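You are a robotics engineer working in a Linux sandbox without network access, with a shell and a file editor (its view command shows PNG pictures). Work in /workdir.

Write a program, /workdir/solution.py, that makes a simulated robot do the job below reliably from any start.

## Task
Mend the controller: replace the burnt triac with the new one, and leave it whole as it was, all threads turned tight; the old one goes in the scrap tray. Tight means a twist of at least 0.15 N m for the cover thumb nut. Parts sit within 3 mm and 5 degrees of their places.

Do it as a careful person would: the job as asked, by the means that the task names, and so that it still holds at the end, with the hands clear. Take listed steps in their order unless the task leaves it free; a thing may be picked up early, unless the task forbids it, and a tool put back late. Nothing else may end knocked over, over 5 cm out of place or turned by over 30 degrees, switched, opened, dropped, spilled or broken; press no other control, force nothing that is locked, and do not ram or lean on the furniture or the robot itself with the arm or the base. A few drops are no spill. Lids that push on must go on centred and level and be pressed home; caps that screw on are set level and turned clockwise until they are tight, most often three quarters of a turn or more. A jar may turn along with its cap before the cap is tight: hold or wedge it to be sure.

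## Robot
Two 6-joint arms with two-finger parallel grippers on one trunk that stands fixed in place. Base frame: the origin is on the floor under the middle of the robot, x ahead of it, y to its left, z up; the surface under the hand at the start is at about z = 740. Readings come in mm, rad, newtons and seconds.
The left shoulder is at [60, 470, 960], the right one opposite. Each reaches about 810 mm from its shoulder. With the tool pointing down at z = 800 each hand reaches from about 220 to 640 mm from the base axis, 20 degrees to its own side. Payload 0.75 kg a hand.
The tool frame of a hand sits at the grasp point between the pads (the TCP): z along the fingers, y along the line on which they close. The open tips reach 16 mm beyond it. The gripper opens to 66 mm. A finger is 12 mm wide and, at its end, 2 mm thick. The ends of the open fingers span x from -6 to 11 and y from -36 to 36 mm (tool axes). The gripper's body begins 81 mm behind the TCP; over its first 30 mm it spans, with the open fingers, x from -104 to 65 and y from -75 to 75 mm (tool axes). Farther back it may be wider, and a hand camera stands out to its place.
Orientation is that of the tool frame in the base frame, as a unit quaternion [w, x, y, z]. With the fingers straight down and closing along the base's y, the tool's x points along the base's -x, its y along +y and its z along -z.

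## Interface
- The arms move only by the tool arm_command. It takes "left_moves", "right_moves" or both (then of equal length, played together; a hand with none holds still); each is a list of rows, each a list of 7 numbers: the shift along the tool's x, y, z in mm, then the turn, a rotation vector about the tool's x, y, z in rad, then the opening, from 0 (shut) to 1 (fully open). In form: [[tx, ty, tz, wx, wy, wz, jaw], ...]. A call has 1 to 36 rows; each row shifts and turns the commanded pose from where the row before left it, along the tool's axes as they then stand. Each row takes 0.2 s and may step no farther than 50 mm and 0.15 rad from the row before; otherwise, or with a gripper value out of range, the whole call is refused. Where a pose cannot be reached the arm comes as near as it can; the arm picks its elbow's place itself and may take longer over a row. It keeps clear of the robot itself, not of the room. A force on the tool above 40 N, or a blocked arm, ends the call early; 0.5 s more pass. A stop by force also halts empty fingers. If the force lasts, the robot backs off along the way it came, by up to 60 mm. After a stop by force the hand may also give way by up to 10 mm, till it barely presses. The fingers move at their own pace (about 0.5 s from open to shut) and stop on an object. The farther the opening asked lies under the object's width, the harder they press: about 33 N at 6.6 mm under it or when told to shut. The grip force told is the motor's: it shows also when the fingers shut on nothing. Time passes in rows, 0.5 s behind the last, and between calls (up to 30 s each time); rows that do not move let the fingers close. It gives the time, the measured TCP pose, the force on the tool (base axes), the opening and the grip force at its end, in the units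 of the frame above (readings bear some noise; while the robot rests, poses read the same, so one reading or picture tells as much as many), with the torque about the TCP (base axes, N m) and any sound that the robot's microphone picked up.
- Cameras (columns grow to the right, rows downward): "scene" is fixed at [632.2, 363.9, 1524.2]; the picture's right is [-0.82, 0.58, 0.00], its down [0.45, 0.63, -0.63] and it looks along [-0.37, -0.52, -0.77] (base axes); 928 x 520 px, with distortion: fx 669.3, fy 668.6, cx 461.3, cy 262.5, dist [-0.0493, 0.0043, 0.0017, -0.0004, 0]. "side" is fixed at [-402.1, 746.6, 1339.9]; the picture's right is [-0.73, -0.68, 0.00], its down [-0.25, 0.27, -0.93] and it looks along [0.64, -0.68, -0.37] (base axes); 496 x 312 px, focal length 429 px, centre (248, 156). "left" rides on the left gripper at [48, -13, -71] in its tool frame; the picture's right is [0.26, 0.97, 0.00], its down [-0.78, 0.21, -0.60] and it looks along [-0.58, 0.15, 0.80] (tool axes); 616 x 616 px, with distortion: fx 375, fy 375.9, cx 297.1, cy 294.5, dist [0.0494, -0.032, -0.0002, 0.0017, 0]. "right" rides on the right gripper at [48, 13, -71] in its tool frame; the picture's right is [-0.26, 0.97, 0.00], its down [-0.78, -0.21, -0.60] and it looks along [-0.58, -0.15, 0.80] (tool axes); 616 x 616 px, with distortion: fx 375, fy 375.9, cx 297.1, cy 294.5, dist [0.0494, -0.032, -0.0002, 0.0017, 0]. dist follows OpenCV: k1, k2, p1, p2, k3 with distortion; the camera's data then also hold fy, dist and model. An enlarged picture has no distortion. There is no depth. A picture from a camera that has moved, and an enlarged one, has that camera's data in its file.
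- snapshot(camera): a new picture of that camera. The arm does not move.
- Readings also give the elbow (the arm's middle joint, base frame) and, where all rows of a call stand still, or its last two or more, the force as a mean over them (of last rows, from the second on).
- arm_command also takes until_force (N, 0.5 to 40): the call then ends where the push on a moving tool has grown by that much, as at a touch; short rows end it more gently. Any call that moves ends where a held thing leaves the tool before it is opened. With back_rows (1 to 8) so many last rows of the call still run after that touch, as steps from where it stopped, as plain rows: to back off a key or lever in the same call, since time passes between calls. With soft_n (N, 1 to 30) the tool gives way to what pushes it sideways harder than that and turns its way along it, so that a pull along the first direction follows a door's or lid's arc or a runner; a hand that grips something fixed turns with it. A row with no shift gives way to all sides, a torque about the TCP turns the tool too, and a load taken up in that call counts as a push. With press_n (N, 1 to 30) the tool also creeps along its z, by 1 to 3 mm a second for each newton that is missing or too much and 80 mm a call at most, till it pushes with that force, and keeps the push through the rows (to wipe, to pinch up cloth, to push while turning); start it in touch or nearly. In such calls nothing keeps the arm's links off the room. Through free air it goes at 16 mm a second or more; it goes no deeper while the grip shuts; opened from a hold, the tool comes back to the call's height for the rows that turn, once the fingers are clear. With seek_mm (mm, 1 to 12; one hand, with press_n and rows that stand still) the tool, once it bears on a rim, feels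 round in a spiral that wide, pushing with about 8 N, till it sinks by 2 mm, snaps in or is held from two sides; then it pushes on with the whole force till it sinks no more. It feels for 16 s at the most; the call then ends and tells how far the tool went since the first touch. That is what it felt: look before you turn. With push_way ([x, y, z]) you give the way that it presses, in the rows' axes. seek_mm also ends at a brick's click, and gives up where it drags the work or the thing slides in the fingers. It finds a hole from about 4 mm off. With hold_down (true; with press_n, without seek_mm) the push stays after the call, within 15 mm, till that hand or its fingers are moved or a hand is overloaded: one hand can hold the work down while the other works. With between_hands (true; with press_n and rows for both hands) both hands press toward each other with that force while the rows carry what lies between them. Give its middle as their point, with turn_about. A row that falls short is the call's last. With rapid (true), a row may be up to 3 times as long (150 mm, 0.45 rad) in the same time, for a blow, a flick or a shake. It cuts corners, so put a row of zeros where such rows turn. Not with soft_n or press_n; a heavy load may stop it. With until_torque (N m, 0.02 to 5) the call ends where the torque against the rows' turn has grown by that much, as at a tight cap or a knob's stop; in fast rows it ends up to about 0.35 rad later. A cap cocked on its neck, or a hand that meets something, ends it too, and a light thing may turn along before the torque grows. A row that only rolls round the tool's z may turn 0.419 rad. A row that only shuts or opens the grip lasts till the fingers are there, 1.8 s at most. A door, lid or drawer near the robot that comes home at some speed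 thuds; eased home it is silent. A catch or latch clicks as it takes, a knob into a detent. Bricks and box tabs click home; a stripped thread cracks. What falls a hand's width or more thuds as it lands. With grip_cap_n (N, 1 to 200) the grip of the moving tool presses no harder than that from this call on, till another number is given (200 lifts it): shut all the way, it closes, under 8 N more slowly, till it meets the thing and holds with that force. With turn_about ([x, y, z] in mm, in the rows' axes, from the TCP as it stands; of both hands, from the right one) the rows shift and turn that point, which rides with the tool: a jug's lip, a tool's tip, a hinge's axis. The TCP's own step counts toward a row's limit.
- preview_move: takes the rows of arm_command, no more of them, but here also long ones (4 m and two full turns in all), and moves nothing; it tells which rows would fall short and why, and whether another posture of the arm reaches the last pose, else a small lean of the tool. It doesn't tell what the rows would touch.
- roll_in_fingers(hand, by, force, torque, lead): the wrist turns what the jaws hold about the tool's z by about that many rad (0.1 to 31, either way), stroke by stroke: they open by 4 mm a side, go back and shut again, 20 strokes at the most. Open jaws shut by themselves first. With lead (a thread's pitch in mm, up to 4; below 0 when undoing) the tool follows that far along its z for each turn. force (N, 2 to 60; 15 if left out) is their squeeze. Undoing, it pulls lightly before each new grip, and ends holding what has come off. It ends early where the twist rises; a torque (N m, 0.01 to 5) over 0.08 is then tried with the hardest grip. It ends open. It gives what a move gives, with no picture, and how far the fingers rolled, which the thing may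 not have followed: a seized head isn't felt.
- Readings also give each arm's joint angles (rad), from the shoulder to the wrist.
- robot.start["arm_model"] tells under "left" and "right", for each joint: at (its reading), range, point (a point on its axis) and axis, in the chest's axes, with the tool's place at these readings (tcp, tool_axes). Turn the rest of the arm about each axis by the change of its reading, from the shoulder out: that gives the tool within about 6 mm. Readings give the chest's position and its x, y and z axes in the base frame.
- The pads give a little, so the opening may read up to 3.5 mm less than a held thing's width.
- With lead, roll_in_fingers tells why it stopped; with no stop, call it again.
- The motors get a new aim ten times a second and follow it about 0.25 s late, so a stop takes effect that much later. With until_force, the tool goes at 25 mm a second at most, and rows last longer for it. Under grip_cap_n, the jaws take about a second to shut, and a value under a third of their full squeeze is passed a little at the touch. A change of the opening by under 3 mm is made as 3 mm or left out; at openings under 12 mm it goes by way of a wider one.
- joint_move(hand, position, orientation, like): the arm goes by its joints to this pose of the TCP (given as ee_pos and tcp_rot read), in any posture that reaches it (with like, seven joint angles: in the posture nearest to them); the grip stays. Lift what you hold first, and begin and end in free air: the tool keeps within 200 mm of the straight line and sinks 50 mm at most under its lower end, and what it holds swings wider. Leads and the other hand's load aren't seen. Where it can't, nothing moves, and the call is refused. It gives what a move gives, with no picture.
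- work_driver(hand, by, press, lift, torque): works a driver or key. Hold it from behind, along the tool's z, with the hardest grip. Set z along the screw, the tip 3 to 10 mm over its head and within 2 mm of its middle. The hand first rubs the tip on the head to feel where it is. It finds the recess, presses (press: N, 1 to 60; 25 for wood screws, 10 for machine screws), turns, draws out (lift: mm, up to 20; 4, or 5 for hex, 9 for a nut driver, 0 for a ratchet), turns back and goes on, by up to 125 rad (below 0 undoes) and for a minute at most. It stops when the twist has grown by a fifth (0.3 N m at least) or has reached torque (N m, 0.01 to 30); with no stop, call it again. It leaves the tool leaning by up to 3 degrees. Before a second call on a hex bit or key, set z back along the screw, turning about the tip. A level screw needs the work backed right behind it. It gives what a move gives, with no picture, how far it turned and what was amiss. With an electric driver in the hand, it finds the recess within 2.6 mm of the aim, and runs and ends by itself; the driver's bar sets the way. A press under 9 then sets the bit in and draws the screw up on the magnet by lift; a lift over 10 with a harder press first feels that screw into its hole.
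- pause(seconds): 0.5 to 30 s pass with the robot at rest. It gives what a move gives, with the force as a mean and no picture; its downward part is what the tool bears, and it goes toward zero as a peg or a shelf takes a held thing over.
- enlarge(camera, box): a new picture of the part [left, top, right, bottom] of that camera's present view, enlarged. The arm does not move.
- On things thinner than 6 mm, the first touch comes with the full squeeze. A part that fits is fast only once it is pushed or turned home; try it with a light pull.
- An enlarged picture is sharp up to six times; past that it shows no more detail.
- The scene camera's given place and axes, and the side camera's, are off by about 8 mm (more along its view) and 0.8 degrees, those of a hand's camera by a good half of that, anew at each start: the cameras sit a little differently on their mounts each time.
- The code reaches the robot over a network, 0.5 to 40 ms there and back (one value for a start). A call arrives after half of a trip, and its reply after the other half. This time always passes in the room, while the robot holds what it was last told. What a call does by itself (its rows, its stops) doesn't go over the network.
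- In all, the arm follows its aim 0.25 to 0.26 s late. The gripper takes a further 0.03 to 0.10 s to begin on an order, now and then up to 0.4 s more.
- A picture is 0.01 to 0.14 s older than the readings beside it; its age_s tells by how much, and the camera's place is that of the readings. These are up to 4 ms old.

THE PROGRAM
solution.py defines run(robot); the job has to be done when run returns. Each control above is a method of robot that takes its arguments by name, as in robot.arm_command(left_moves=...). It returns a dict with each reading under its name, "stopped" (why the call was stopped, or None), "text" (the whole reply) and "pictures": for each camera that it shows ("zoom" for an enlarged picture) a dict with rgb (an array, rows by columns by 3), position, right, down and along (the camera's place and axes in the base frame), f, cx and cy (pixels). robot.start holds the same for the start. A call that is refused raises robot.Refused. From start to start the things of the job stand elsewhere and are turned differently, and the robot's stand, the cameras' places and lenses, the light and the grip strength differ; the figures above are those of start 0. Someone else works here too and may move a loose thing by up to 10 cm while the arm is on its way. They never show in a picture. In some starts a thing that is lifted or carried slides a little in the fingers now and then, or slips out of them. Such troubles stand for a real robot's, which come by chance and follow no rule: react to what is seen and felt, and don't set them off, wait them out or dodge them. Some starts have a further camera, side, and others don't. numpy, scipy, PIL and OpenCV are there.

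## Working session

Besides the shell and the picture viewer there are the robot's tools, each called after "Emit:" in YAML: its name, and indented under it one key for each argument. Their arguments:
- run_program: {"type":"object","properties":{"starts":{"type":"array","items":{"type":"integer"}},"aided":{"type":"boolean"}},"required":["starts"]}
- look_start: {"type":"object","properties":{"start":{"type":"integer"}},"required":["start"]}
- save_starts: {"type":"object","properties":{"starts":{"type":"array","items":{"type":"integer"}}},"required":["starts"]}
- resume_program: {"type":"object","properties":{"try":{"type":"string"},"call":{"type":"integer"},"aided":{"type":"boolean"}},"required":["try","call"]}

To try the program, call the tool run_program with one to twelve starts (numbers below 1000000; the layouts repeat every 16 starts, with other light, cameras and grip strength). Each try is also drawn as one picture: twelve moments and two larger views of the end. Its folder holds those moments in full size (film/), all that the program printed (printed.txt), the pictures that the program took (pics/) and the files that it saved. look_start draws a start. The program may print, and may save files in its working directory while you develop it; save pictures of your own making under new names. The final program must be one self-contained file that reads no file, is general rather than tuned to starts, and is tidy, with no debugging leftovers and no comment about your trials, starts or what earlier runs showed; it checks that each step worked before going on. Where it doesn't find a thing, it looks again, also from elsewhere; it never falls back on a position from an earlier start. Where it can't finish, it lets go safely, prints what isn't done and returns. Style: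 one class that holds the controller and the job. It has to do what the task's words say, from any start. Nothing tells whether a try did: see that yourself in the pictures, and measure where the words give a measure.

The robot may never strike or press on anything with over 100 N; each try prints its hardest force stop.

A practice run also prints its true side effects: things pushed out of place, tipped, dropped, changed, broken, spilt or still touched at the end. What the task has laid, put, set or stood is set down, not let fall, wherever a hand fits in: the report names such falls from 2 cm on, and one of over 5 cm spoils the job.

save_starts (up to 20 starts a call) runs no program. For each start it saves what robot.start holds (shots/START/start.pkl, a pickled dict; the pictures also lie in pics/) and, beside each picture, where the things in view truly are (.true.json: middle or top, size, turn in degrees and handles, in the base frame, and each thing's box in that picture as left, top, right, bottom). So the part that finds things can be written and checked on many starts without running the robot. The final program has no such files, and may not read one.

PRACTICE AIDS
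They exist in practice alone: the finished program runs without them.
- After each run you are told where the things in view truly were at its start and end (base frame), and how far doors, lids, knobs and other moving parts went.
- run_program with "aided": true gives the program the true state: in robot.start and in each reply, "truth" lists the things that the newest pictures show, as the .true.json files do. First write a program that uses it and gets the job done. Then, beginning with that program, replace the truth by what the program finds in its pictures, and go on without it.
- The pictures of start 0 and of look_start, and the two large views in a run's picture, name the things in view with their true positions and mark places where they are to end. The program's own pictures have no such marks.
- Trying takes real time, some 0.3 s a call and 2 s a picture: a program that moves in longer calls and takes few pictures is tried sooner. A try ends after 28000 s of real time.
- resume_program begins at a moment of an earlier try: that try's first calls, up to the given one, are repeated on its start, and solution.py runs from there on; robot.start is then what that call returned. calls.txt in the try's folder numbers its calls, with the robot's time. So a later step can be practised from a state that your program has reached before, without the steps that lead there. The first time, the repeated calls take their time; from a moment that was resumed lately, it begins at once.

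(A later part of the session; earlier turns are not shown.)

```bash
cd /workdir; cat src/work.py
```

```text
    # ------------------------------------------------------------ finding things

    def see_controller(self, arm, near, ignore=0.0):
        """Measure the controller anew, so that its pose is truest at a point (own frame).
        From a poor viewpoint, shifts up to some millimetres can be ignored."""
        found = locate(self.look(arm), self.controller_outline, self.box, [4, 4, 2, .01, .01, .04], 30, (0, -0.05, 0.05))
        log('controller', found.fit, found.seen, pose_gap(self.box, found.pose) * [1, 1, 1, 57, 57, 57])
        if found.fit < 0.45 or found.seen < 0.25:
            self.lost = True
            raise RuntimeError('the controller is not where it was')
        ends = [[0, y, RIM_TOP] for y in STUDS]
        if np.abs(apply(found.pose, ends) - apply(self.box, ends))[:, :2].max() > ignore:
            self.box = flat(apply(found.pose, near), yaw_of(found.pose)) @ pose(-np.array(near, float))
        for thing in self.things:
            if thing.fitted:
                thing.pose = self.box @ thing.seat

    def find_again(self, arm, thing):
        """Measure a loose thing anew, near where it was."""
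        size = 2 * np.linalg.norm(thing.half)
        view = self.look(arm, thing.pose[:3, 3], size + 45)
        reach = int(min(16 * view.f[0] / np.linalg.norm(view.pose[:3, 3] - thing.pose[:3, 3]), 110))
        found = locate_thing(view, thing, thing.pose, [8, 8, 1.5, .01, .01, .3 if thing.turns else .001], reach,
                             (0, -0.15, 0.15) if thing.turns else (0,))
        log('sight', thing.name, found.fit, found.seen, pose_gap(thing.pose, found.pose) * [1, 1, 1, 57, 57, 57])
        if found.fit < 0.55 or found.seen < 0.4:
            thing.missing = True
            raise RuntimeError('the %s is not where it was' % thing.name)
        thing.pose = resting(found.pose)

    def support(self, view, uv, height):
        """The point seen at a pixel that lies at a height over whatever is beneath it."""
        for T, half in sorted(self.obstacles(), key=lambda box: -box[0][2, 3] - box[1][2]):
            point = on_level(view, uv, T[2, 3] + half[2] + height)[0]
            if min(half[:2]) > 20 and point[2] < self.level + 80 and box_distance([point - (height + 1) * UP], T, np.array(half)) < 3:
                return point
        point = on_level(view, uv, self.level + height)[0]
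        on_board = (np.abs(apply(inverse(self.mat), point)[:2]) < np.add(MAT_HALF, 8)).all()
        return point if on_board else on_level(view, uv, self.level - BOARD_THICK + height)[0]

    def spot(self, arm, thing):
        """Sightings of a thing that lies anywhere before the hand's camera."""
        view = self.look(arm)
        mask = thing.colour(*colours(view)[:3]) & (view.hidden == 0)
        mask = cv2.morphologyEx(mask.astype(np.uint8), cv2.MORPH_CLOSE, np.ones((7, 7)))
        mark, size = (SIGN - COVER_MIDDLE * UP, SIGN_HALF) if thing is self.cover else (0 * UP, thing.half)
        others = [t.pose[:3, 3] for t in self.things if t is not thing and t.pose is not None and not t.missing
                  and t not in (self.cover, self.tray)]
        for patch in blobs(mask, 120, 5):
            centre = self.support(view, patch.mean(0), thing.half.min() + mark[2])
            middle, short, long, yaw = footprint(on_level(view, patch, centre[2]))
            if not (0.9 * size.min() < short and 1.1 * size.max() < long < 2.8 * np.linalg.norm(size)):
                continue
            if np.hypot(*(middle - self.mat[:2, 3])) > 420 or any(np.hypot(*(centre - p)[:2]) < 14 for p in others):
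                continue
            close = self.look(arm, centre, 2 * np.linalg.norm(thing.half) + 35)
            reach = int(7 * close.f[0] / np.linalg.norm(close.pose[:3, 3] - centre))
            loose = 0.15 if thing is self.cover or abs(centre[2] - self.level - thing.half.min()) > 1 else 0.02
            for R in thing.rests:
                R = rot(UP * yaw * (thing.turns > 0)) @ R
                height = centre[2] + half_height(thing, pose(0 * UP, R)) - thing.half.min()
                found = locate_thing(close, thing, pose([*middle, height], R) @ pose(-mark),
                                     [10, 10, 60 * loose + 2, loose, loose, 9 if thing.turns else .001], reach,
                                     np.arange(0, 6.28, np.pi / 24) if thing.turns else (0,),
                                     (0.94, 1, 1.06) if loose > 0.1 else (1,), mark)
                log('  spot', thing.name, centre, short, long, found.fit, found.seen)
                yield found

    def search(self, arm, thing, near):
        """Look for a thing round a place, from one lookout after another."""
        thing.missing = True
        whole = 0.9 if thing.half.max() < 30 else 0.65
        sightings = []
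        for x, y in ((-30, 0), (-100, 0), (-60, 90), (-60, -90), (30, 60), (30, -60), (-140, 130), (-140, -130)):
            p = [np.clip(near[0] + x, 270, self.mat[0, 3] + 40), near[1] + y, self.level + 160]
            self.travel(arm, within_reach(arm, tool_at(p), spare=15), FULL_OPENING)
            sightings += [found for found in self.spot(arm, thing) if found.fit > 0.55 and found.seen > 0.5]
            if any(found.fit > 0.7 and found.seen > whole for found in sightings):
                break
        if not sightings:
            raise RuntimeError('the %s is not to be found' % thing.name)
        thing.pose = resting(max(sightings, key=lambda found: found.fit * min(found.seen, whole)).pose)
        thing.missing = False
        log('found', thing.name, thing.pose[:3, 3], np.degrees(rotvec(thing.pose[:3, :3])))

    # ------------------------------------------------------------ taking and putting

    def close_on(self, arm, goal, width, above=20.0):
        """Lower the open hand to a pose, and shut it on something of this width."""
        self.move(arm, raised(goal, above), step=20)
        self.settle(arm, raised(goal, above), TIPS, 1.5, 2)
        self.move(arm, goal, step=8)
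        self.settle(arm, goal, TIPS, 0.8, 3)
        if np.linalg.norm(apply(self.tool(arm), TIPS) - apply(goal, TIPS)) > 5:
            raise RuntimeError('something is in the way of the %s fingers' % arm.side)
        self.relax(arm)
        self.grip(arm, 0)
        log('gripped', arm.opening)
        if not width - 4.5 < arm.opening < width + 1.5:
            raise RuntimeError('the %s hand closed to %.0f mm on a thing of %.0f mm' % (arm.side, arm.opening, width))

    def note_hold(self, arm, thing, grasp):
        """The thing is in the hand: squared by the fingers, and otherwise as it stood."""
        off = inverse(self.tool(arm)) @ thing.pose @ grasp
        arm.hold = twist([off[0, 3], 0, off[2, 3], 0, rotvec(off[:3, :3])[1], 0]) @ inverse(grasp)
        arm.held, arm.width, thing.fitted = thing, arm.opening, False

    def take(self, arm, thing, grasp):
        """Pick up a loose thing. grasp: the tool's pose in the thing's frame."""
        width, height = width_in(thing, grasp), 2 * half_height(thing, thing.pose)
        self.travel(arm, raised(thing.pose @ grasp, height + 20), min(width + 14, FULL_OPENING))
        self.find_again(arm, thing)
        self.close_on(arm, thing.pose @ grasp, width, height + 2)
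        self.note_hold(arm, thing, grasp)
        self.rise(arm, 15)

    def check_hold(self, arm):
        """Measure how the held thing sits in the fingers. Tells whether that could be made out."""
        thing = arm.held
        view = self.look(arm, apply(self.tool(arm) @ arm.hold, 0 * UP), 2 * np.linalg.norm(thing.half) + 25)
        view.hidden = view.clear
        found = locate(view, moved(thing.shape, pose(-TIPS) @ arm.hold), view.tool @ pose(TIPS),
                       [4, 0.3, 3, .01, .2, .01], 60, middle=arm.hold[:3, 3] - TIPS)
        slip = inverse(view.tool @ pose(TIPS)) @ found.pose
        log('hold', thing.name, found.fit, found.seen, pose_gap(np.eye(4), slip) * [1, 1, 1, 57, 57, 57])
        if found.fit > 0.55:
            arm.hold = pose(TIPS) @ slip @ pose(-TIPS) @ arm.hold
        return found.fit > 0.55

    def confirm_hold(self, arm):
        if not self.check_hold(arm):
            raise RuntimeError('the %s has shifted in the fingers' % arm.held.name)

    def carry(self, arm, goal, height):
        """Carry the held thing to a height over its goal."""
        self.travel(arm, raised(goal, height) @ inverse(arm.hold))

    def let_go(self, arm, height):
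        thing = arm.held
        self.relax(arm)
        thing.pose, arm.held = resting(self.tool(arm) @ arm.hold), None
        self.grip(arm, arm.width + 13)
        self.rise(arm, height)

    def put_down(self, arm, goal):
        """Set the held thing down, at a pose in which it just touches."""
        thing = arm.held
        self.carry(arm, goal, 16)
        self.check_hold(arm)
        tool = goal @ inverse(arm.hold)
        self.move(arm, raised(tool, 6), step=8)
        self.settle(arm, raised(tool, 6), TIPS, 1.5, 1)
        self.bear(arm, raised(tool, -1.5), -2 * UP, 4)
        log('put', thing.name, pose_gap(tool, self.tool(arm)) * [1, 1, 1, 57, 57, 57])
        self.let_go(arm, 2 * half_height(thing, goal) + 18)
        thing.pose[2, 3] = goal[2, 3] - half_height(thing, goal) + half_height(thing, thing.pose)

    # ------------------------------------------------------------ choosing grasps and places

    def feasible(self, arm, thing, tool, grasp):
        """Room that the open hand has at a pose of the tool; below zero if the arm can't take it well."""
        if spare_reach(arm, raised(tool, 40)) < 15:
            return -50
        q = posture(arm, tool)
        if abs(q[5]) > 2.7 or abs(q[3]) > 1.3 or not 0.35 < q[4] < 2.05:
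            return -50
        return self.room(apply(tool, hand_points(width_in(thing, grasp) + 14)), [thing.name])

    def best_grasp(self, arm, thing, start, tools):
        """Room and grasp for the first of these tool poses that has plenty of room, or else for the roomiest."""
        best = (-99, None)
        for tool in tools:
            grasp = inverse(start) @ tool
            best = max(best, (self.feasible(arm, thing, tool, grasp), grasp), key=lambda plan: plan[0])
            if best[0] > 8:
                break
        return best

    def top_grasp(self, arm, thing, start):
        """A grasp from above, leaned outward if the reach calls for it."""
        yaws = [np.arctan2(start[1, k], start[0, k]) + turn for k in (1, 0, 2) if abs(start[2, k]) < 0.7
                and thing.half[k] < 30 for turn in (-np.pi / 2, np.pi / 2)]
        yaws = sorted(yaws[:2], key=np.cos, reverse=True) + yaws[2:] if thing.turns else ROUND_TURNS
        p = start[:3, 3] - 2 * UP
        return self.best_grasp(arm, thing, start, (within_reach(arm, tips_at(p, yaw), p, 20) for yaw in yaws))

    def fetch(self, thing, grasp):
        """Pick up the knob or a nut from above, turned so that the fingers have room."""
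        arm = self.right
        for _ in range(3):
            p = thing.pose[:3, 3]
            room, tool = self.best_grasp(arm, thing, np.eye(4), [flat(p, yaw) @ grasp for yaw in ROUND_TURNS])
            if room > 1:
                thing.pose = tool @ inverse(grasp)
                return self.take(arm, thing, grasp)
            self.shift(arm, thing)
        raise RuntimeError('the %s lies where it cannot be taken' % thing.name)

    def shift(self, arm, thing):
        """Take a thing from wherever it lies, and set it down in a free place."""
        self.take(arm, thing, self.top_grasp(arm, thing, thing.pose)[1])
        self.park(arm)

    def triac_grasp(self, start):
        """The grasp that brings the new triac on: by its faces if it stands, else one that can tip it up."""
        if start[2, 2] > 0.7:
            return self.best_grasp(self.left, self.new, start, [start @ TRIAC_GRASP])
        ways = [start[:3, 2]] if start[2, 2] > -0.7 else [start[:3, 0], -start[:3, 0]]
        tools = [tips_at(start[:3, 3] - 1.5 * UP, np.arctan2(-way[1], -way[0]), -0.73) for way in ways]
        return self.best_grasp(self.left, self.new, start, tools)

    def triac_place(self, grasp, R):
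        """A place and a turn for the triac, held at orientation R, with room for this grasp and the next."""
        thing = self.new
        height = self.level + half_height(thing, pose(0 * UP, R))
        spots = [apply(self.mat, [x, y, 0])[:2] for x in range(-75, 50, 20) for y in range(70, 251, 20)]
        best = (4, None)
        for p in sorted(spots, key=lambda p: np.hypot(*(p - thing.pose[:2, 3]))):
            if self.room([[*p, height]], [thing.name]) < 30:
                continue
            for turn in sorted(np.arange(-np.pi, np.pi, np.pi / 8), key=abs):
                goal = pose([*p, height], rot(UP * turn) @ R)
                room = self.feasible(self.left, thing, goal @ grasp, grasp)
                if room > best[0]:
                    room = min(room, self.triac_grasp(resting(goal))[0])
                    best = max(best, (room, goal), key=lambda plan: plan[0])
                if best[0] > 15:
                    return goal
        if best[1] is None:
            raise RuntimeError('there is no room to turn the new triac')
        return best[1]

    def fetch_new_triac(self):
        """Stand the new triac up, and take it by its faces."""
        arm, thing = self.left, self.new
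        for _ in range(6):
            start = thing.pose
            room, grasp = self.triac_grasp(start)
            log('plan', start[2, 2], room)
            if room < 6:
                grasp, R = self.top_grasp(arm, thing, start)[1], start[:3, :3]
            elif start[2, 2] > 0.7:
                return self.take(arm, thing, grasp)
            else:
                R = rot((start @ grasp)[:3, 1] * 1.38) @ start[:3, :3]
            goal = self.triac_place(grasp, R)
            self.take(arm, thing, grasp)
            self.put_down(arm, goal)
        raise RuntimeError('the new triac does not stand up')
```

```bash
cd /workdir; cat src/steps.py
```

```text
    # ------------------------------------------------------------ handling parts

    def park(self, arm):
        """Set the held part down in a place on the mat that is seen to be free."""
        thing = arm.held
        if thing is self.cover:
            return self.put_down(arm, self.mat @ pose(COVER_REST))
        now = self.tool(arm) @ arm.hold
        R = resting(now)[:3, :3] if thing.turns else np.eye(3)
        height = half_height(thing, pose(0 * UP, R))
        rows = range(-250, -100, 10) if arm is self.right else range(110, 260, 10)
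        spots = [apply(self.mat, [x, y, 0]) for x in range(-75, -15, 10) for y in rows]
        spots.sort(key=lambda p: 0.02 * np.linalg.norm(p - now[:3, 3]) - min(self.room([p + height * UP]), 45))
        for _ in range(3):
            spot = spots[0]
            goal = pose(spot + height * UP, R)
            if self.seems_free(arm, goal):
                break
            spots = [p for p in spots if np.linalg.norm(p - spot) > 55] or spots
        self.put_down(arm, goal)

    def seems_free(self, arm, goal):
        """Carry the held part to just short of a place, and see whether there is only mat round it."""
        back = unit((goal @ inverse(arm.hold))[:3, 0] * [-1, -1, 0])
        self.carry(arm, pose(25 * back) @ goal, 30)
        view = self.look(arm)
        ground = np.vstack([circle([*goal[:2, 3], self.level], radius, ANY)[:, :3] for radius in (8, 16, 24)])
        uv = pixels(view, ground)
        u, v = np.round(uv[in_sight(view, uv)]).astype(int).T
        log('free?', len(u), (~colours(view)[3][v, u]).sum())
        return (~colours(view)[3][v, u]).sum() < 6

    def lay_aside(self, thing):
        if self.right.held is thing:
            self.park(self.right)

    def hover_over(self, arm, thing, grasp, height, opening):
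        """Hover over a part of the controller, and measure where the controller is."""
        self.travel(arm, raised(self.box @ thing.seat @ grasp, height), opening)
        self.see_controller(arm, thing.seat[:3, 3])

    def pull(self, arm, thing, grasp, depth):
        """Pull a part out of its push fit, with a few newtons more at a time."""
        self.close_on(arm, self.box @ thing.seat @ grasp, width_in(thing, grasp), 18)
        start, risen, self.heard = self.tool(arm), 0.0, ''
        for force in range(0, 37, 3):
            self.bear(arm, raised(start, risen + 1), force * UP)
            risen = self.tool(arm)[2, 3] - start[2, 3]
            if 'pop' in self.heard or risen > 6:
                break
        else:
            raise RuntimeError('the %s does not come off' % thing.name)
        log('pulled', force, risen, arm.force, arm.opening)
        arm.held, arm.hold, arm.width, thing.fitted = thing, inverse(grasp), width_in(thing, grasp) - 1.5, False
        self.move(arm, raised(start, depth), step=7, free=False)

    def misfit(self, arm):
        """Shift and turn from its seat to where the held part is."""
        return pose_gap(self.box @ arm.held.seat, self.tool(arm) @ arm.hold)

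    def seated(self, arm, height=0.0):
        """The tool's pose when the held part is at a height over its seat."""
        return raised(self.box @ arm.held.seat, height) @ inverse(arm.hold)

    def line_up(self, arm, high, low):
        """Bring the held part close over its seat, measuring part and controller on the way."""
        seat = arm.held.seat
        self.carry(arm, self.box @ seat, high)
        self.confirm_hold(arm)
        self.see_controller(arm, seat[:3, 3])
        self.move(arm, self.seated(arm, low + 2), step=8)
        self.confirm_hold(arm)
        self.see_controller(arm, seat[:3, 3])
        self.settle(arm, self.seated(arm, low), arm.hold[:3, 3], 0.5, 3)
        log('lined up', self.misfit(arm) * [1, 1, 1, 57, 57, 57], arm.hold[:3, 3])

    def press_home(self, arm, touch, inside):
        """Lower the held part into its push fit, and push harder and harder until it snaps in.
        touch, inside: heights over the seat at which it should be guided, and at which it surely is."""
        thing, self.heard = arm.held, ''
        self.bear(arm, self.seated(arm, touch), -2 * UP, 5)
        log('touch', self.misfit(arm) * [1, 1, 1, 57, 57, 57])
        for feel in (self.misfit(arm)[2] > inside, True):
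            if feel:
                self.feel_in(arm)
                log('felt', self.misfit(arm) * [1, 1, 1, 57, 57, 57])
            if self.misfit(arm)[2] > 8:
                break
            for force in (6, 12, 16, 20, 24, 27, 30, 33, 36):
                if 'snap' in self.heard or self.bear(arm, self.seated(arm, self.misfit(arm)[2] - 1), -force * UP):
                    break
            log('pushed', force, self.misfit(arm)[:3], arm.force)
            if 'snap' in self.heard:
                thing.fitted = True
                return self.let_go(arm, 32)
            self.relax(arm)
        raise RuntimeError('the %s does not snap in' % thing.name)

    # ------------------------------------------------------------ the housing

    def hold_housing(self, y, lean):
        """Grip the housing's walls with the right hand."""
        grasp = tips_at([0, y, 22], -np.pi / 2, lean)
        self.travel(self.right, raised(self.box @ grasp, 55), FULL_OPENING)
        self.see_controller(self.right, [0, y, 22])
        self.close_on(self.right, self.box @ grasp, 2 * COVER_HALF[0], 28)

    def release_housing(self):
        self.relax(self.right)
        self.grip(self.right, FULL_OPENING)
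        self.rise(self.right, 55)

    def work_place(self):
        """The nearest free place on the mat at which the right hand reaches the nuts well, and the left the socket."""
        body = box_points(np.array([29, 85, 5]), 10) + 8 * UP
        shifts = [[x, y, 0] for x in range(0, -151, -5) for y in range(-60, 61, 5)]
        for shift in sorted(shifts, key=np.linalg.norm):
            box = pose(shift) @ self.home
            points = apply(box, body)
            if (spare_reach(self.right, box @ self.nuts[1].seat @ NUT_GRASP) > 40
                    and spare_reach(self.left, box @ self.new.seat @ TRIAC_GRASP) > 55 and self.room(points, ['housing']) > 6
                    and box_distance(points + 8 * UP, self.mat @ pose(COVER_REST), self.cover.half) > 6
                    and (np.abs(apply(inverse(self.mat), points)[:, :2]) < MAT_HALF).all()):
                return box
        raise RuntimeError('there is no room to bring the controller within reach')

    def slide(self, goal):
        """Carry the controller just over the mat, round the strips' near side."""
        arm = self.right
        if np.linalg.norm(pose_gap(self.box, goal)[:2]) < 12:
            return
        self.hold_housing(0, 0.25)
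        hold = inverse(self.box) @ self.tool(arm)
        near, far = sorted([self.box[:2, 3], goal[:2, 3]], key=lambda p: p[0])
        stops = [flat([*p, self.box[2, 3]], yaw_of(goal)) @ hold for p in (self.box[:2, 3], (near[0], far[1]), goal[:2, 3])]
        try:
            self.move(arm, *[raised(T, 10) for T in stops], step=6, free=False)
            log('carried', pose_gap(stops[-1], self.tool(arm)) * [1, 1, 1, 57, 57, 57])
            self.bear(arm, raised(stops[-1], -1.5), -2 * UP, 5)
        finally:
            box = self.tool(arm) @ inverse(hold)
            self.box = flat([*box[:2, 3], self.box[2, 3]], yaw_of(box))
        self.release_housing()
        self.see_controller(arm, [0, 0, 22])
        log('slid', pose_gap(goal, self.box) * [1, 1, 1, 57, 57, 57], self.box[:3, 3])
        if np.linalg.norm(pose_gap(self.box, goal)[:2]) > 12:
            raise RuntimeError('the controller has not come along')

    # ------------------------------------------------------------ the nuts

    def nut_pose(self, nut):
        """Pose of a nut on its stud."""
        return raised(self.box @ nut.seat, NUT_PITCH * min(nut.turned, NUT_TRAVEL) / (2 * np.pi))

    def reach_nut(self, nut):
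        self.hover_over(self.right, nut, NUT_GRASP, 34, 36)
        self.move(self.right, self.nut_pose(nut) @ NUT_GRASP, step=10)

    def regrip_nut(self, nut, roll, x=1.0):
        """Let go of a nut on its stud, turn the wrist to an angle, see where the nut now is, and take it again."""
        arm = self.right
        self.grip(arm, 36)
        self.roll(arm, arm.spin * (roll - arm.q[5]))
        nut.pose = self.nut_pose(nut)
        self.find_again(arm, nut)
        self.box = pose((nut.pose - self.nut_pose(nut))[:3, 3] * [1, 1, 0]) @ self.box
        yaw = yaw_of(self.tool(arm) @ pose(0 * UP, DOWN))
        self.settle(arm, tips_at(apply(self.nut_pose(nut), -2.5 * UP), yaw, 0, x), TIP * UP, 0.7, 3)
        self.relax(arm)
        self.grip(arm, 0)
        self.feel_nut(nut)

    def feel_nut(self, nut):
        if not 20.5 < self.right.opening < 25.5:
            nut.pose, nut.missing = self.nut_pose(nut), True
            raise RuntimeError('the %s is not between the fingers' % nut.name)

    def stroke(self, nut, by, step=0.4, **options):
        """Turn a nut, clockwise above 0. Gives why the turn was stopped, or None."""
        arm = self.right
        before = arm.q[5]
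        stopped = self.roll(arm, by, step, **options)
        nut.turned = max(nut.turned - arm.spin * (arm.q[5] - before), 0)
        log('stroke', arm.q[5] - before, nut.turned, arm.moment, arm.opening)
        self.feel_nut(nut)
        return stopped

    def comes_off(self, nut):
        """Move the gripped nut up and aside, and see whether the cover stays behind. If it does, the nut is
        in hand. If it comes along, the nut is on its thread, and is set back."""
        arm = self.right
        before = self.look(arm)
        self.bear(arm, raised(before.tool, 7), rows=4)
        self.bear(arm, pose(self.box[:3, :3] @ [-4, 4, 8]) @ before.tool)
        self.feel_nut(nut)
        after = self.look(arm)
        motion = after.tool @ inverse(before.tool)
        points = apply(self.box @ nut.seat, box_points(np.array([36, 22, 0]), 1) - nut.half[2] * UP)
        body = apply(inverse(before.pose) @ self.nut_pose(nut), corners(nut.half + 2))
        before.hidden = after.hidden = cv2.dilate(before.hidden + hull_mask(before, body), np.ones((13, 13)))
        stayed, came = likeness(before, points, after, points), likeness(before, points, after, apply(motion, points))
        log('comes off', stayed, came, (after.tool - before.tool)[:3, 3])
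        if stayed > came:
            arm.held, arm.hold, arm.width, nut.fitted = nut, inverse(NUT_GRASP), arm.opening, False
            self.rise(arm, 12)
        else:
            self.bear(arm, raised(before.tool, 6))
            self.bear(arm, before.tool, rows=4)
        return stayed > came

    def unscrew(self, nut):
        arm = self.right
        if nut.fitted:
            self.reach_nut(nut)
            self.regrip_nut(nut, STROKE / 2)
            for number in range(12):
                if nut.turned > NUT_TRAVEL + 2 and self.comes_off(nut):
                    break
                if number:
                    self.regrip_nut(nut, STROKE / 2)
                self.stroke(nut, -STROKE)
            else:
                raise RuntimeError('the %s does not come off' % nut.name)
        self.lay_aside(nut)

    def start_nut(self, nut):
        """Set the held nut on its stud and turn it, until its thread has caught."""
        arm = self.right
        for _ in range(4):
            self.line_up(arm, 30, 11)
            if not -1.5 < arm.hold[0, 3] < 3.5 or abs(arm.hold[0, 2]) > 0.07:
                raise RuntimeError('the %s sits askew in the fingers' % nut.name)
            for _ in range(3):
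                self.bear(arm, self.seated(arm, 4), -4 * UP, 4)
                log('touch', self.misfit(arm) * [1, 1, 1, 57, 57, 57])
                if np.hypot(*self.misfit(arm)[:2]) < 0.9:
                    break
            arm.held, nut.fitted, nut.turned = None, True, NUT_TRAVEL
            self.stroke(nut, STROKE / 2 - arm.spin * arm.q[5])
            if not self.comes_off(nut):
                return
        raise RuntimeError('the thread of the %s does not catch' % nut.name)

    def tighten(self, nut, roll):
        """Turn a seated nut on in small steps from a wrist angle, with the pads' middles, until the twist is
        ample or the fingers have ridden over one of its facets. Gives the greatest twist, beyond the wrist's friction."""
        arm = self.right
        self.grip(arm, 36)
        self.sync(arm)
        self.roll(arm, roll - 0.3 - arm.q[5])
        idle = []
        for _ in range(6):
            self.roll(arm, 0.05)
            idle.append(-arm.moment @ arm.read[:3, 2])
        self.regrip_nut(nut, arm.q[5], TIPS[0])
        self.bear(arm, self.tool(arm), -8 * UP)
        twists = [0.0]
        for _ in range(36):
            self.roll(arm, 0.04)
            twists.append(-arm.moment @ arm.read[:3, 2] - np.mean(idle[1:]))
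            means = np.convolve(twists, [0.5, 0.5], 'valid')
            if means[-1] > TARGET_TWIST or (means[:-16] > 0.12).any():
                break
        log('tighten', np.mean(idle[1:]), np.array(twists))
        self.relax(arm)
        self.grip(arm, 36)
        return means.max()

    def screw_on(self, nut):
        if nut.fitted:
            self.reach_nut(nut)
            self.regrip_nut(nut, STROKE / 2)
            self.comes_off(nut)
        else:
            self.fetch(nut, NUT_GRASP)
        if self.right.held:
            self.start_nut(nut)
        wanted = TIGHT + 0.07
        for number in range(12):
            self.regrip_nut(nut, -STROKE / 2)
            if nut.turned > STROKE + 7:
                self.stroke(nut, STROKE)
            elif self.stroke(nut, STROKE, 0.08, until_torque=0.08):
                if self.tighten(nut, 0.2 * (number % 3 - 1)) > wanted:
                    return self.rise(self.right, 30)
                wanted = max(wanted - 0.02, TIGHT + 0.03)
        raise RuntimeError('the %s does not get tight' % nut.name)

    # ------------------------------------------------------------ the steps

    def find_parts(self):
        for thing in (self.tray, self.new):
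            if thing.pose is None:
                self.search(self.left, thing, apply(self.mat, [0, 0.6 * MAT_HALF[1], 0]))
        self.withdraw(self.left)

    def take_knob_off(self):
        right, left = self.right, self.left
        if self.knob.fitted:
            self.withdraw(right)
            press = tips_at([0, 13, COVER_TOP], np.pi / 2, 0.78, -1.3)
            self.travel(left, raised(self.box @ press, 35), 0)
            self.see_controller(left, [0, 13, COVER_TOP])
            self.settle(left, raised(self.box @ press, 7), TIPS, 1.5, 2)
            self.bear(left, self.box @ press, -3 * UP)
            self.bear(left, self.box @ press, -24 * UP, 6)
            self.hover_over(right, self.knob, KNOB_PULL, 30, 48)
            self.pull(right, self.knob, KNOB_PULL, 26)
            self.relax(left)
            self.rise(left, 40)
            self.withdraw(left)
            self.see_controller(right, [0, SHAFT, COVER_TOP])
        self.lay_aside(self.knob)

    def take_cover_off(self):
        arm, cover = self.right, self.cover
        if cover.fitted:
            self.hover_over(arm, cover, COVER_GRASP, 42, FULL_OPENING)
            self.close_on(arm, cover.pose @ COVER_GRASP, 2 * COVER_HALF[0], 15)
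            self.note_hold(arm, cover, COVER_GRASP)
            start = self.tool(arm)
            for height in (5, 11, 19, 28, 40):
                self.bear(arm, raised(start, height))
        self.lay_aside(cover)

    def in_tray(self, thing):
        return (np.abs(apply(inverse(self.tray.pose), thing.pose[:3, 3])) < TRAY_HALF + [-10, -10, 15]).all()

    def scrap_old_triac(self):
        arm, old, tray = self.left, self.old, self.tray
        if old.fitted:
            self.hold_housing(-10, 0.56)
            self.bear(self.right, raised(self.tool(self.right), -1), -20 * UP, 5)
            self.hover_over(arm, old, TRIAC_GRASP, 38, 26)
            self.pull(arm, old, TRIAC_GRASP, 42)
            self.check_hold(arm)
            self.release_housing()
            self.withdraw(self.right)
        elif self.in_tray(old):
            return
        else:
            self.take(arm, old, self.top_grasp(arm, old, old.pose)[1])
        R = resting(self.tool(arm) @ arm.hold)[:3, :3]
        height = self.level + TRAY_FLOOR + half_height(old, pose(0 * UP, R))
        self.travel(arm, within_reach(arm, pose([*tray.pose[:2, 3], height + 60], R) @ inverse(arm.hold), spare=15))
        self.find_again(arm, tray)
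        self.put_down(arm, pose([*tray.pose[:2, 3], height], R))
        self.find_again(arm, old)
        self.find_again(arm, tray)
        if not self.in_tray(old):
            raise RuntimeError('the burnt triac is not in the tray')

    def fit_new_triac(self):
        self.fetch_new_triac()
        self.line_up(self.left, 42, 10)
        self.press_home(self.left, 1, 3.4)
        self.withdraw(self.left)

    def put_cover_on(self):
        arm, cover = self.right, self.cover
        self.travel(arm, self.box @ tips_at([0, -25, 80], np.pi / 2), FULL_OPENING)
        self.see_controller(arm, COVER_TOP * UP)
        if cover.fitted:
            return
        self.take(arm, cover, COVER_GRASP)
        self.carry(arm, self.box @ cover.seat @ pose([-55, -120, 0]), 36)
        self.confirm_hold(arm)
        self.see_controller(arm, COVER_TOP * UP, 3.5)
        self.move(arm, self.seated(arm, 36))
        self.move(arm, self.seated(arm, 30), step=3)
        self.confirm_hold(arm)
        self.settle(arm, self.seated(arm, 30), TIPS, 0.5, 4)
        for height in (21, 13, 6, 0, -2):
            self.bear(arm, self.seated(arm, max(height, self.misfit(arm)[2] - 10)), rows=4)
            log('cover down', self.misfit(arm) * [1, 1, 1, 57, 57, 57])
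            if self.misfit(arm)[2] > height + 10:
                self.feel_in(arm)
        if self.misfit(arm)[2] > 4.5:
            raise RuntimeError('the cover does not go over the studs')
        cover.fitted = True
        self.let_go(arm, 40)
        self.see_controller(arm, COVER_TOP * UP)

    def put_knob_on(self):
        self.fetch(self.knob, KNOB_GRASP)
        self.line_up(self.right, 34, 18)
        self.press_home(self.right, 11, 5)

    def finish(self):
        self.slide(self.home)
        for arm in (self.right, self.left):
            self.withdraw(arm)

    # ------------------------------------------------------------ the job

    def free_hands(self):
        """Get both hands out of the work, set down what they hold, and draw them back."""
        for arm in (self.left, self.right):
            if self.tool(arm)[2, 3] < self.level + 120:
                self.relax(arm)
                if not arm.held:
                    self.grip(arm, arm.opening + 12)
                self.rise(arm, 45)
            self.sync(arm)
        for arm in (self.left, self.right):
            if not arm.held:
                self.withdraw(arm)
        for arm in (self.left, self.right):
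            if arm.held:
                self.park(arm)
                self.withdraw(arm)

    def retrieve(self, thing):
        """Find a thing that has gone astray, and take it off the controller if it lies loose on it."""
        arm = self.left if thing in (self.old, self.new, self.tray) else self.right
        thing.fitted = False
        self.search(arm, thing, thing.pose[:3, 3])
        place = apply(inverse(self.box), thing.pose[:3, 3])
        if thing in (self.cover, self.old, *self.nuts):
            off = np.abs(place - thing.seat[:3, 3])
            thing.fitted = (off < ([7, 7, 12] if thing in self.nuts else 4.5)).all()
        if not thing.fitted and (np.abs(place[:2]) < np.add(COVER_HALF, 5)).all():
            self.shift(arm, thing)
        self.withdraw(arm)

    def recover(self, thorough):
        """Free the hands and find what has gone astray; thorough: look over all the loose parts again."""
        self.free_hands()
        if self.lost:
            self.find_controller()
        for thing in self.things:
            loose = not thing.fitted and thing in (self.knob, self.new, *self.nuts)
            if thing.pose is not None and (thing.missing or (thorough and loose)):
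                self.retrieve(thing)

    def attempt(self, step):
        for number in range(6):
            try:
                if number:
                    self.recover(number % 2 == 0)
                step()
                return True
            except (RuntimeError, self.robot.Refused) as trouble:
                print('Trouble: %s.' % trouble)
        return False

    def steps(self):
        first, second = self.nuts
        return [('find the controller', self.survey),
                ('find the new triac and the tray', self.find_parts),
                ('bring the controller within reach', lambda: self.slide(self.work_place())),
                ('pull the knob off', self.take_knob_off),
                ('unscrew the right nut', lambda: self.unscrew(first)),
                ('unscrew the left nut', lambda: self.unscrew(second)),
                ('lift the cover off', self.take_cover_off),
                ('put the burnt triac in the tray', self.scrap_old_triac),
                ('fit the new triac', self.fit_new_triac),
                ('put the cover on', self.put_cover_on),
                ('screw the right nut on', lambda: self.screw_on(first)),
                ('screw the left nut on', lambda: self.screw_on(second)),
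                ('push the knob on', self.put_knob_on),
                ('put the controller back', self.finish)]
```

```bash
cd /workdir; cat src/devtail.py full.py; cat ed.py pv.py; cat dev.py | head -80
```

```text
import pickle, base64, traceback, copy, time as _time
np.set_printoptions(precision=2, suppress=True, linewidth=200)
NCALL = [0]
def log(*a):
    with open('log.txt', 'a') as f: builtins.print('[%d]' % NCALL[0], *[('%.3f' % x if isinstance(x, float) else x) for x in a], file=f)
_call = Mender.call
def _counted(self, name, **kw):
    NCALL[0] += 1
    try:
        r = _call(self, name, **kw)
    except self.robot.Refused:
        NCALL[0] -= 1; raise
    snd = [l for l in r.get('text', '').split('\n') if 'sound' in l.lower() or 'hear' in l.lower()]
    if snd or r.get('stopped'): log('!!', (r.get('stopped') or '')[:75], snd)
    for t in r.get('truth') or []:
        TRUTH.setdefault(t['name'], []).append(t)
    return r
TRUTH = {}
Mender.call = _counted
_look = Mender.look
def _logged_look(self, arm, *a, **k):
    v = _look(self, arm, *a, **k)
    NV[0] += 1
    pickle.dump(dict(n=NCALL[0], side=arm.side, pose=v.pose, tool=v.tool, told=v.told, mount=arm.mount, opening=v.opening, box=self.box, mat=self.mat, level=self.level, held=arm.held and arm.held.name, hold=getattr(arm, 'hold', None), poses={t.name: t.pose for t in self.things}), open('views.pkl', 'ab'))
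    return v
NV = [0]
Mender.look = _logged_look
def checkpoint(m, name):
    d = {k: v for k, v in m.__dict__.items() if k not in ('robot', 'reply') and not callable(v)}
    for s in ('left', 'right'):
        d[s] = copy.copy(d[s]); L = d[s].lens; d[s].lens = SimpleNamespace(f=L.f, c=L.c, dist=L.dist, size=L.size)
    things = d.pop('things')
    for k in ('cover', 'knob', 'nuts', 'old', 'new', 'tray'): d.pop(k)
    d['state'] = [{k: v for k, v in t.__dict__.items() if k not in ('shape', 'colour', 'half', 'seat', 'turns', 'rests')} for t in things]
    for s in ('left', 'right'): d[s].held = d[s].held and [t.name for t in things].index(d[s].held.name) + 1
    pickle.dump((NCALL[0], d), open('ck_%s.pkl' % name, 'wb')); log('CHECKPOINT', name, 't', m.reply['time_s'])
def restore(robot, blob):
    m = Mender.__new__(Mender); NCALL[0], d = pickle.loads(base64.b64decode(blob)); m.__dict__.update(d); m.robot = robot; m.reply = robot.start
    for a in (m.left, m.right): a.spin = np.sign(a.axes[5] @ a.tool[:3, 2])
    m.make_things(); m.heard = ''
    for t, s in zip(m.things, m.__dict__.pop('state', [])): t.__dict__.update(s)
    for a in (m.left, m.right): a.held = m.things[a.held - 1] if a.held else None
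    return m
def show(m, arm, tag=''):
    T = m.tool(arm)
    log(tag, arm.side[0], 'p', T[:3, 3], 'rot', np.degrees(rotvec(T[:3, :3] @ DOWN)), 'F', arm.force, 'M', arm.moment, 'w', arm.opening, m.reply.get(arm.side + '_grip_force'), m.reply['stopped'] or '', m.reply.get('sound', ''))
def torques(m, arm, tag=''):
    qa = arm.q.copy()
    for _ in range(8):
        qa = qa + np.linalg.solve(jacobian(arm, qa), pose_gap(chain(arm, qa)[0], arm.aim))
    F = np.array(m.reply.get(arm.side + '_mean force', arm.force))
    tau = jacobian(arm, arm.q).T @ np.r_[F / 1000, arm.moment]
    log(tag, 'lag', (arm.q - qa - sag(arm, arm.q)) * 1000, 'tau', tau, 'F', F)
def truth(m, *names):
    for t in m.reply.get('truth') or []:
        if any(n in t['name'] for n in names): log('   T', t['name'], t.get('centre'), t.get('yaw'), t.get('tilt'))
_attempt = Mender.attempt
import builtins
def print(*a, **k):
    if a and str(a[0]).startswith('Trouble'):
        log('TROUBLE', a[0], [f.name for f in traceback.extract_tb(__import__('sys').exc_info()[2])][1:])
    else: log(*a)
    builtins.print('[%d]' % NCALL[0], *a, **k)
def state(m):
    r = m.call('snapshot', camera='scene')
    if r.get('truth'): log('TRUTH', [(t['name'][:14], [int(v) for v in t['centre']], int(t['yaw']), t['tilt']) for t in r['truth'] if 'centre' in t and not any(w in t['name'] for w in ('leaflet', 'shirt')) and 200 < t['centre'][0] < 560 and abs(t['centre'][1]) < 380])
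def run(robot):
    m = restore(robot, BLOB) if 'BLOB' in globals() else Mender(robot)
    first = m.__dict__.pop('next_step', 0)
    for k, (name, step) in enumerate(m.steps()):
        if k < first: continue
        log('=====', k, name)
        ok = m.attempt(step)
        state(m)
        if not ok:
            print('NOT DONE', name); return
        m.next_step = k + 1; checkpoint(m, 's%02d' % (k + 1))
    print('ALL DONE')
import re
def sub(fn, a, b, n=1):
    fn='/workdir/src/%s.py'%fn
    s=open(fn).read()
    assert s.count(a)>=1, (fn,a)
    assert n!=1 or s.count(a)==1, (fn,a,s.count(a))
    open(fn,'w').write(s.replace(a,b))
def func(fn, name, new):
    """replace a method (or a module function if name starts with a dot)"""
    fn='/workdir/src/%s.py'%fn
    s=open(fn).read()
    if name[0]=='.':
        m=re.search(r'^def %s\(.*?(?=^[^ \n]|\Z)'%name[1:], s, re.S|re.M); gap='\n\n\n'
    else:
        m=re.search(r'^    def %s\(.*?(?=^    def |^    # ---|^[^ \n]|\Z)'%name, s, re.S|re.M)
        gap='\n\n' if m and m.end()<len(s) else '\n'
    assert m,(fn,name)
    open(fn,'w').write(s[:m.start()]+(new.lstrip('\n').rstrip()+gap if new.strip() else '')+s[m.end():])
# pv.py cols scale run:call ... -> view/a.png
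from dev import *
cols,sc=int(sys.argv[1]),float(sys.argv[2]); ims=[]; cache={}
for a in sys.argv[3:]:
    r,ns=a.split(':'); r='runs/'+r.replace('_','_start')
    V=cache.setdefault(r,None) or views(r); cache[r]=V
    for n in ns.split(','):
        im=cv2.imread(V[int(n)]['file']); im=cv2.resize(im,(int(616*sc),int(616*sc*im.shape[0]/im.shape[1])),interpolation=cv2.INTER_AREA)
        cv2.putText(im,a.split(':')[0]+':'+n,(4,14),0,0.5,(0,255,255),1); ims.append(im)
grid(ims,cols)
import os
os.environ.setdefault('OMP_NUM_THREADS','1');os.environ.setdefault('OPENBLAS_NUM_THREADS','1')
from types import SimpleNamespace
import numpy as np, cv2, json, glob, pickle, sys, time, itertools
from scipy.spatial.transform import Rotation
from scipy.optimize import least_squares
np.set_printoptions(precision=2,suppress=True,linewidth=190)
exec(compile(''.join(open(f'/workdir/src/{_f}.py').read() for _f in ['geo','view','shapes','arm','job','work','steps']),'src','exec'))
def load(fn):
    p=json.load(open(fn[:-4]+'.json')); p['rgb']=cv2.imread(fn)[...,::-1].copy(); return make_view(p)
def overlay(v,items,sc=1,crop=None):
    im=cv2.resize(v.rgb[...,::-1],None,fx=sc,fy=sc,interpolation=cv2.INTER_CUBIC)
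    for uv,col in items:
        for p in uv:
            if abs(p).max()<5000: cv2.circle(im,tuple(np.round(((p+.5)*sc-.5)*16).astype(int).tolist()),14,col,-1,cv2.LINE_AA,4)
    if crop is not None: im=im[int(crop[1]*sc):int(crop[3]*sc),int(crop[0]*sc):int(crop[2]*sc)]
    return im
def grid(ims,cols,fn='view/a.png'):
    h=max(i.shape[0] for i in ims);w=max(i.shape[1] for i in ims)
    ims=[np.pad(i,((0,h-i.shape[0]),(0,w-i.shape[1]),(0,0))) for i in ims]
    while len(ims)%cols: ims.append(ims[0]*0)
    cv2.imwrite(fn,np.vstack([np.hstack(ims[k:k+cols]) for k in range(0,len(ims),cols)]))
def log(*a): print(*[('%.3f' % x if isinstance(x, float) else x) for x in a])
def views(run):
    """pictures of a dev run with the poses that the program gave them: {call: view}"""
    meta=[];f=open(run+'/views.pkl','rb')
    while True:
        try: meta.append(pickle.load(f))
        except EOFError: break
    fs=[x for x in sorted(glob.glob(run+'/pics/*.json'),key=lambda x:int(x.split('/')[-1].split('_')[0])) if 'true' not in x and '/000_' not in x]
    js=[(x,np.array(json.load(open(x))['position']),json.load(open(x))['f']) for x in fs];out={};k=0
    for m in meta:
        while k<len(js) and abs(js[k][1]-m['told'][:3,3]).max()>0.01:k+=1
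        if k==len(js):break
        m['file']=js[k][0][:-5]+'.png';k+=1;out[m['n']]=m
    return out
def getview(m):
    v=load(m['file']);v.pose=m['pose'];v.tool=m['tool'];v.opening=m['opening'];v.meta=m
    Mender.hide_fingers(None,SimpleNamespace(mount=m['mount']),v);return v
```

```bash
cd /workdir; cat runs/033_start21/log.txt | cut -c1-260 | head -80; cat runs/033_start21/printed.txt | head -30
```

```text
[0] ===== 0 find the controller
[6] camera left [-0.82 -0.77 -0.49] [-1.68 -1.37  0.02] [1. 1. 1. 1.]
[12] camera right [-6.56  3.16 -0.04] [0.46 3.43 2.06] [1.   0.92 1.   0.98]
[14] controller? 0.513 0.822 [464.42 -73.43 758.3 ] -3.141
[14] controller? 0.940 0.664 [463.61 -40.37 759.15] -0.005
[14] mat 0.086 0.660 [-81.58 -59.37  -7.94   0.01   0.    -0.06]
[14] TROUBLE Trouble: the mat is not round the controller. ['survey']
[21] camera left [-0.82 -0.75 -0.49] [-1.5  -1.36  0.16] [1. 1. 1. 1.]
[26] camera right [-6.57  3.15 -0.04] [0.55 3.42 1.82] [1.   0.9  1.   0.98]
[28] controller? 0.508 0.818 [462.94 -73.02 759.82] 3.139
[28] controller? 0.930 0.659 [463.6  -40.36 759.03] -0.005
[28] mat 0.110 0.631 [-83.65 -56.65  -6.5    0.     0.    -0.04]
[28] TROUBLE Trouble: the mat is not round the controller. ['survey']
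[35] camera left [-0.82 -0.76 -0.49] [-1.55 -1.33  0.05] [1. 1. 1. 1.]
[40] camera right [-6.57  3.15 -0.05] [0.52 3.43 1.79] [1.   0.92 1.   1.  ]
[42] controller? 0.520 0.824 [464.65 -73.45 757.94] -3.139
[42] controller? 0.937 0.666 [463.52 -40.43 759.16] -0.005
[42] mat 0.096 0.642 [-81.31 -46.11  -7.97   0.01   0.    -0.06]
[42] TROUBLE Trouble: the mat is not round the controller. ['survey']
[49] camera left [-0.83 -0.76 -0.5 ] [-1.6  -1.22  0.07] [1.   1.   1.   0.98]
[54] camera right [-6.57  3.17 -0.05] [0.66 3.48 1.87] [1.   0.92 1.   1.  ]
[56] controller? 0.931 0.668 [463.55 -40.05 759.33] -0.004
[56] controller? 0.523 0.824 [464.77 -73.13 758.12] -3.139
[56] mat 0.102 0.657 [-83.09 -60.98  -8.43   0.     0.    -0.05]
[56] TROUBLE Trouble: the mat is not round the controller. ['survey']
[63] camera left [-0.83 -0.76 -0.49] [-1.6  -1.2   0.06] [1.   1.   1.   0.98]
[68] camera right [-6.57  3.16 -0.05] [0.56 3.41 1.86] [1.   0.92 1.   0.98]
[70] controller? 0.517 0.820 [464.01 -73.31 758.13] -3.140
[70] controller? 0.934 0.662 [463.3  -40.21 758.84] -0.005
[70] mat 0.573 0.603 [-90.45 -57.59  -6.99  -0.01  -0.    -0.01]
[72] workplace [0.65 0.88 0.57 0.64] [-0.71  0.01  0.  ]
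[76] workplace [0.62 0.86 0.53 0.33] [-0.28 -0.    0.  ]
[78] workplace [0.6  0.67 0.62 0.55] [ 0.01 -0.04  0.  ]
[81] workplace [0.66 0.98 0.55 0.54] [-0.89 -0.    0.  ]
[83] workplace [0.67 1.   0.51 0.56] [-0.79 -0.    0.  ]
[86] workplace [0.72 0.53 0.45 0.57] [-0.16  0.02 -0.  ]
[86] arm right 6 [  0.06  -0.26   2.46  65.46  39.47 -29.33   0.     0.01  -0.01   3.57   6.17   0.01] rms [0.2  0.87 0.84 0.64 0.49 0.34] box [425.32 -35.27 748.16] -3.118
[89] workplace [0.66 1.   0.74 0.41] [-0.45 -0.    0.  ]
[91] workplace [0.6  0.73 0.77 0.26] [-0.27  0.   -0.  ]
[93] workplace [0.58 0.76 0.66 0.39] [-0.29 -0.    0.  ]
[96] workplace [0.66 1.   0.52 0.53] [-0.13 -0.03  0.  ]
[99] workplace [0.62 0.65 0.63 0.52] [-0.  0.  0.]
[99] arm left 5 [ -7.57  -0.19   7.68  -0.15 -46.11  67.47 -31.09   7.67  -1.12   1.19   0.41   0.84] rms [0.7  0.24 0.93 0.91 0.82 0.16] box [425.32 -35.27 748.16] -3.118
[100] TRUTH [('cream cover', [444, -47, 790], -90, 0), ('triac', [336, 100, 759], -79, 90), ('cover thumb nu', [444, 19, 801], -90, 0), ('cover thumb nu', [444, -113, 801], -90, 0), ('black controll', [444, -73, 807], -90, 0), ('controller hou', [444, -47, 781
[100] CHECKPOINT s01 t 124.000
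[100] ===== 1 find the new triac and the tray
[103] !! stopped in row 5 (left hand): the arm was blocked; the commanded pose is no []
[103] TROUBLE Trouble: the left hand was stopped: stopped in row 5 (left hand): the arm was blocked; the commanded pose is now the measured one. ['find_parts', 'search', 'travel', 'move']
[103] TROUBLE Trouble: it found no way there; nothing moved. ['recover', 'free_hands', 'sync', '_counted', 'call', 'call', '_answer']
[103] TROUBLE Trouble: it found no way there; nothing moved. ['recover', 'free_hands', 'sync', '_counted', 'call', 'call', '_answer']
[103] TROUBLE Trouble: it found no way there; nothing moved. ['recover', 'free_hands', 'sync', '_counted', 'call', 'call', '_answer']
[103] TROUBLE Trouble: it found no way there; nothing moved. ['recover', 'free_hands', 'sync', '_counted', 'call', 'call', '_answer']
[103] TROUBLE Trouble: it found no way there; nothing moved. ['recover', 'free_hands', 'sync', '_counted', 'call', 'call', '_answer']
[104] TRUTH [('cream cover', [444, -47, 790], -90, 0), ('triac', [336, 100, 759], -79, 90), ('cover thumb nu', [444, 19, 801], -90, 0), ('cover thumb nu', [444, -113, 801], -90, 0), ('black controll', [444, -73, 807], -90, 0), ('green project ', [399, -47, 751
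[104] NOT DONE find the new triac and the tray
[14] Trouble: the mat is not round the controller.
[28] Trouble: the mat is not round the controller.
[42] Trouble: the mat is not round the controller.
[56] Trouble: the mat is not round the controller.
[103] Trouble: the left hand was stopped: stopped in row 5 (left hand): the arm was blocked; the commanded pose is now the measured one.
[103] Trouble: it found no way there; nothing moved.
[103] Trouble: it found no way there; nothing moved.
[103] Trouble: it found no way there; nothing moved.
[103] Trouble: it found no way there; nothing moved.
[103] Trouble: it found no way there; nothing moved.
[104] NOT DONE find the new triac and the tray
```

```bash
cd /workdir; grep -n "TROUBLE\|!!\|=====" runs/033_start23/log.txt | cut -c1-260
```

```text
1:[0] ===== 0 find the controller
22:[40] ===== 1 find the new triac and the tray
32:[50] ===== 2 bring the controller within reach
40:[63] ===== 3 pull the knob off
44:[81] !!  ['heard: pop']
52:[96] ===== 4 unscrew the right nut
75:[170] ===== 5 unscrew the left nut
100:[247] ===== 6 lift the cover off
107:[268] ===== 7 put the burnt triac in the tray
112:[288] !!  ['heard: pop']
122:[306] ===== 8 fit the new triac
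142:[361] !!  ['heard: snap']
146:[366] ===== 9 put the cover on
156:[389] !! stopped in row 2 (right hand): it sank and bears again, or is held from two []
162:[396] ===== 10 screw the right nut on
194:[489] !! stopped in row 35 (right hand): the torque grew by the amount asked; the co []
200:[514] ===== 11 screw the left nut on
218:[547] TROUBLE Trouble: the left nut sits askew in the fingers. ['<lambda>', 'screw_on', 'start_nut']
219:[551] !! stopped in row 8 (right hand): the force on the tool passed its limit at 50 []
220:[551] TROUBLE Trouble: the left nut has slipped out of the fingers. ['recover', 'free_hands', 'park', 'seems_free', 'carry', 'travel', 'move', 'play', 'lose_hold']
236:[596] !! stopped in row 2 (right hand): the force on the tool passed its limit at 44 []
237:[596] TROUBLE Trouble: the right hand was stopped: stopped in row 2 (right hand): the force on the tool passed its limit at 44 N (the readings are from after the stop); the commanded pose is now the measured one. ['recover', 'retrieve', 'shift', 'park', 'p
238:[601] !! stopped in row 2 (right hand): the force on the tool passed its limit at 48 []
239:[601] TROUBLE Trouble: the right hand was stopped: stopped in row 2 (right hand): the force on the tool passed its limit at 48 N (the readings are from after the stop); the commanded pose is now the measured one. ['recover', 'free_hands', 'park', 'seems_fr
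240:[606] !! stopped in row 2 (right hand): the force on the tool passed its limit at 47 []
241:[606] TROUBLE Trouble: the right hand was stopped: stopped in row 2 (right hand): the force on the tool passed its limit at 47 N (the readings are from after the stop); the commanded pose is now the measured one. ['recover', 'free_hands', 'park', 'seems_fr
242:[611] !! stopped in row 2 (right hand): the force on the tool passed its limit at 48 []
243:[611] TROUBLE Trouble: the right hand was stopped: stopped in row 2 (right hand): the force on the tool passed its limit at 48 N (the readings are from after the stop); the commanded pose is now the measured one. ['recover', 'free_hands', 'park', 'seems_fr
```

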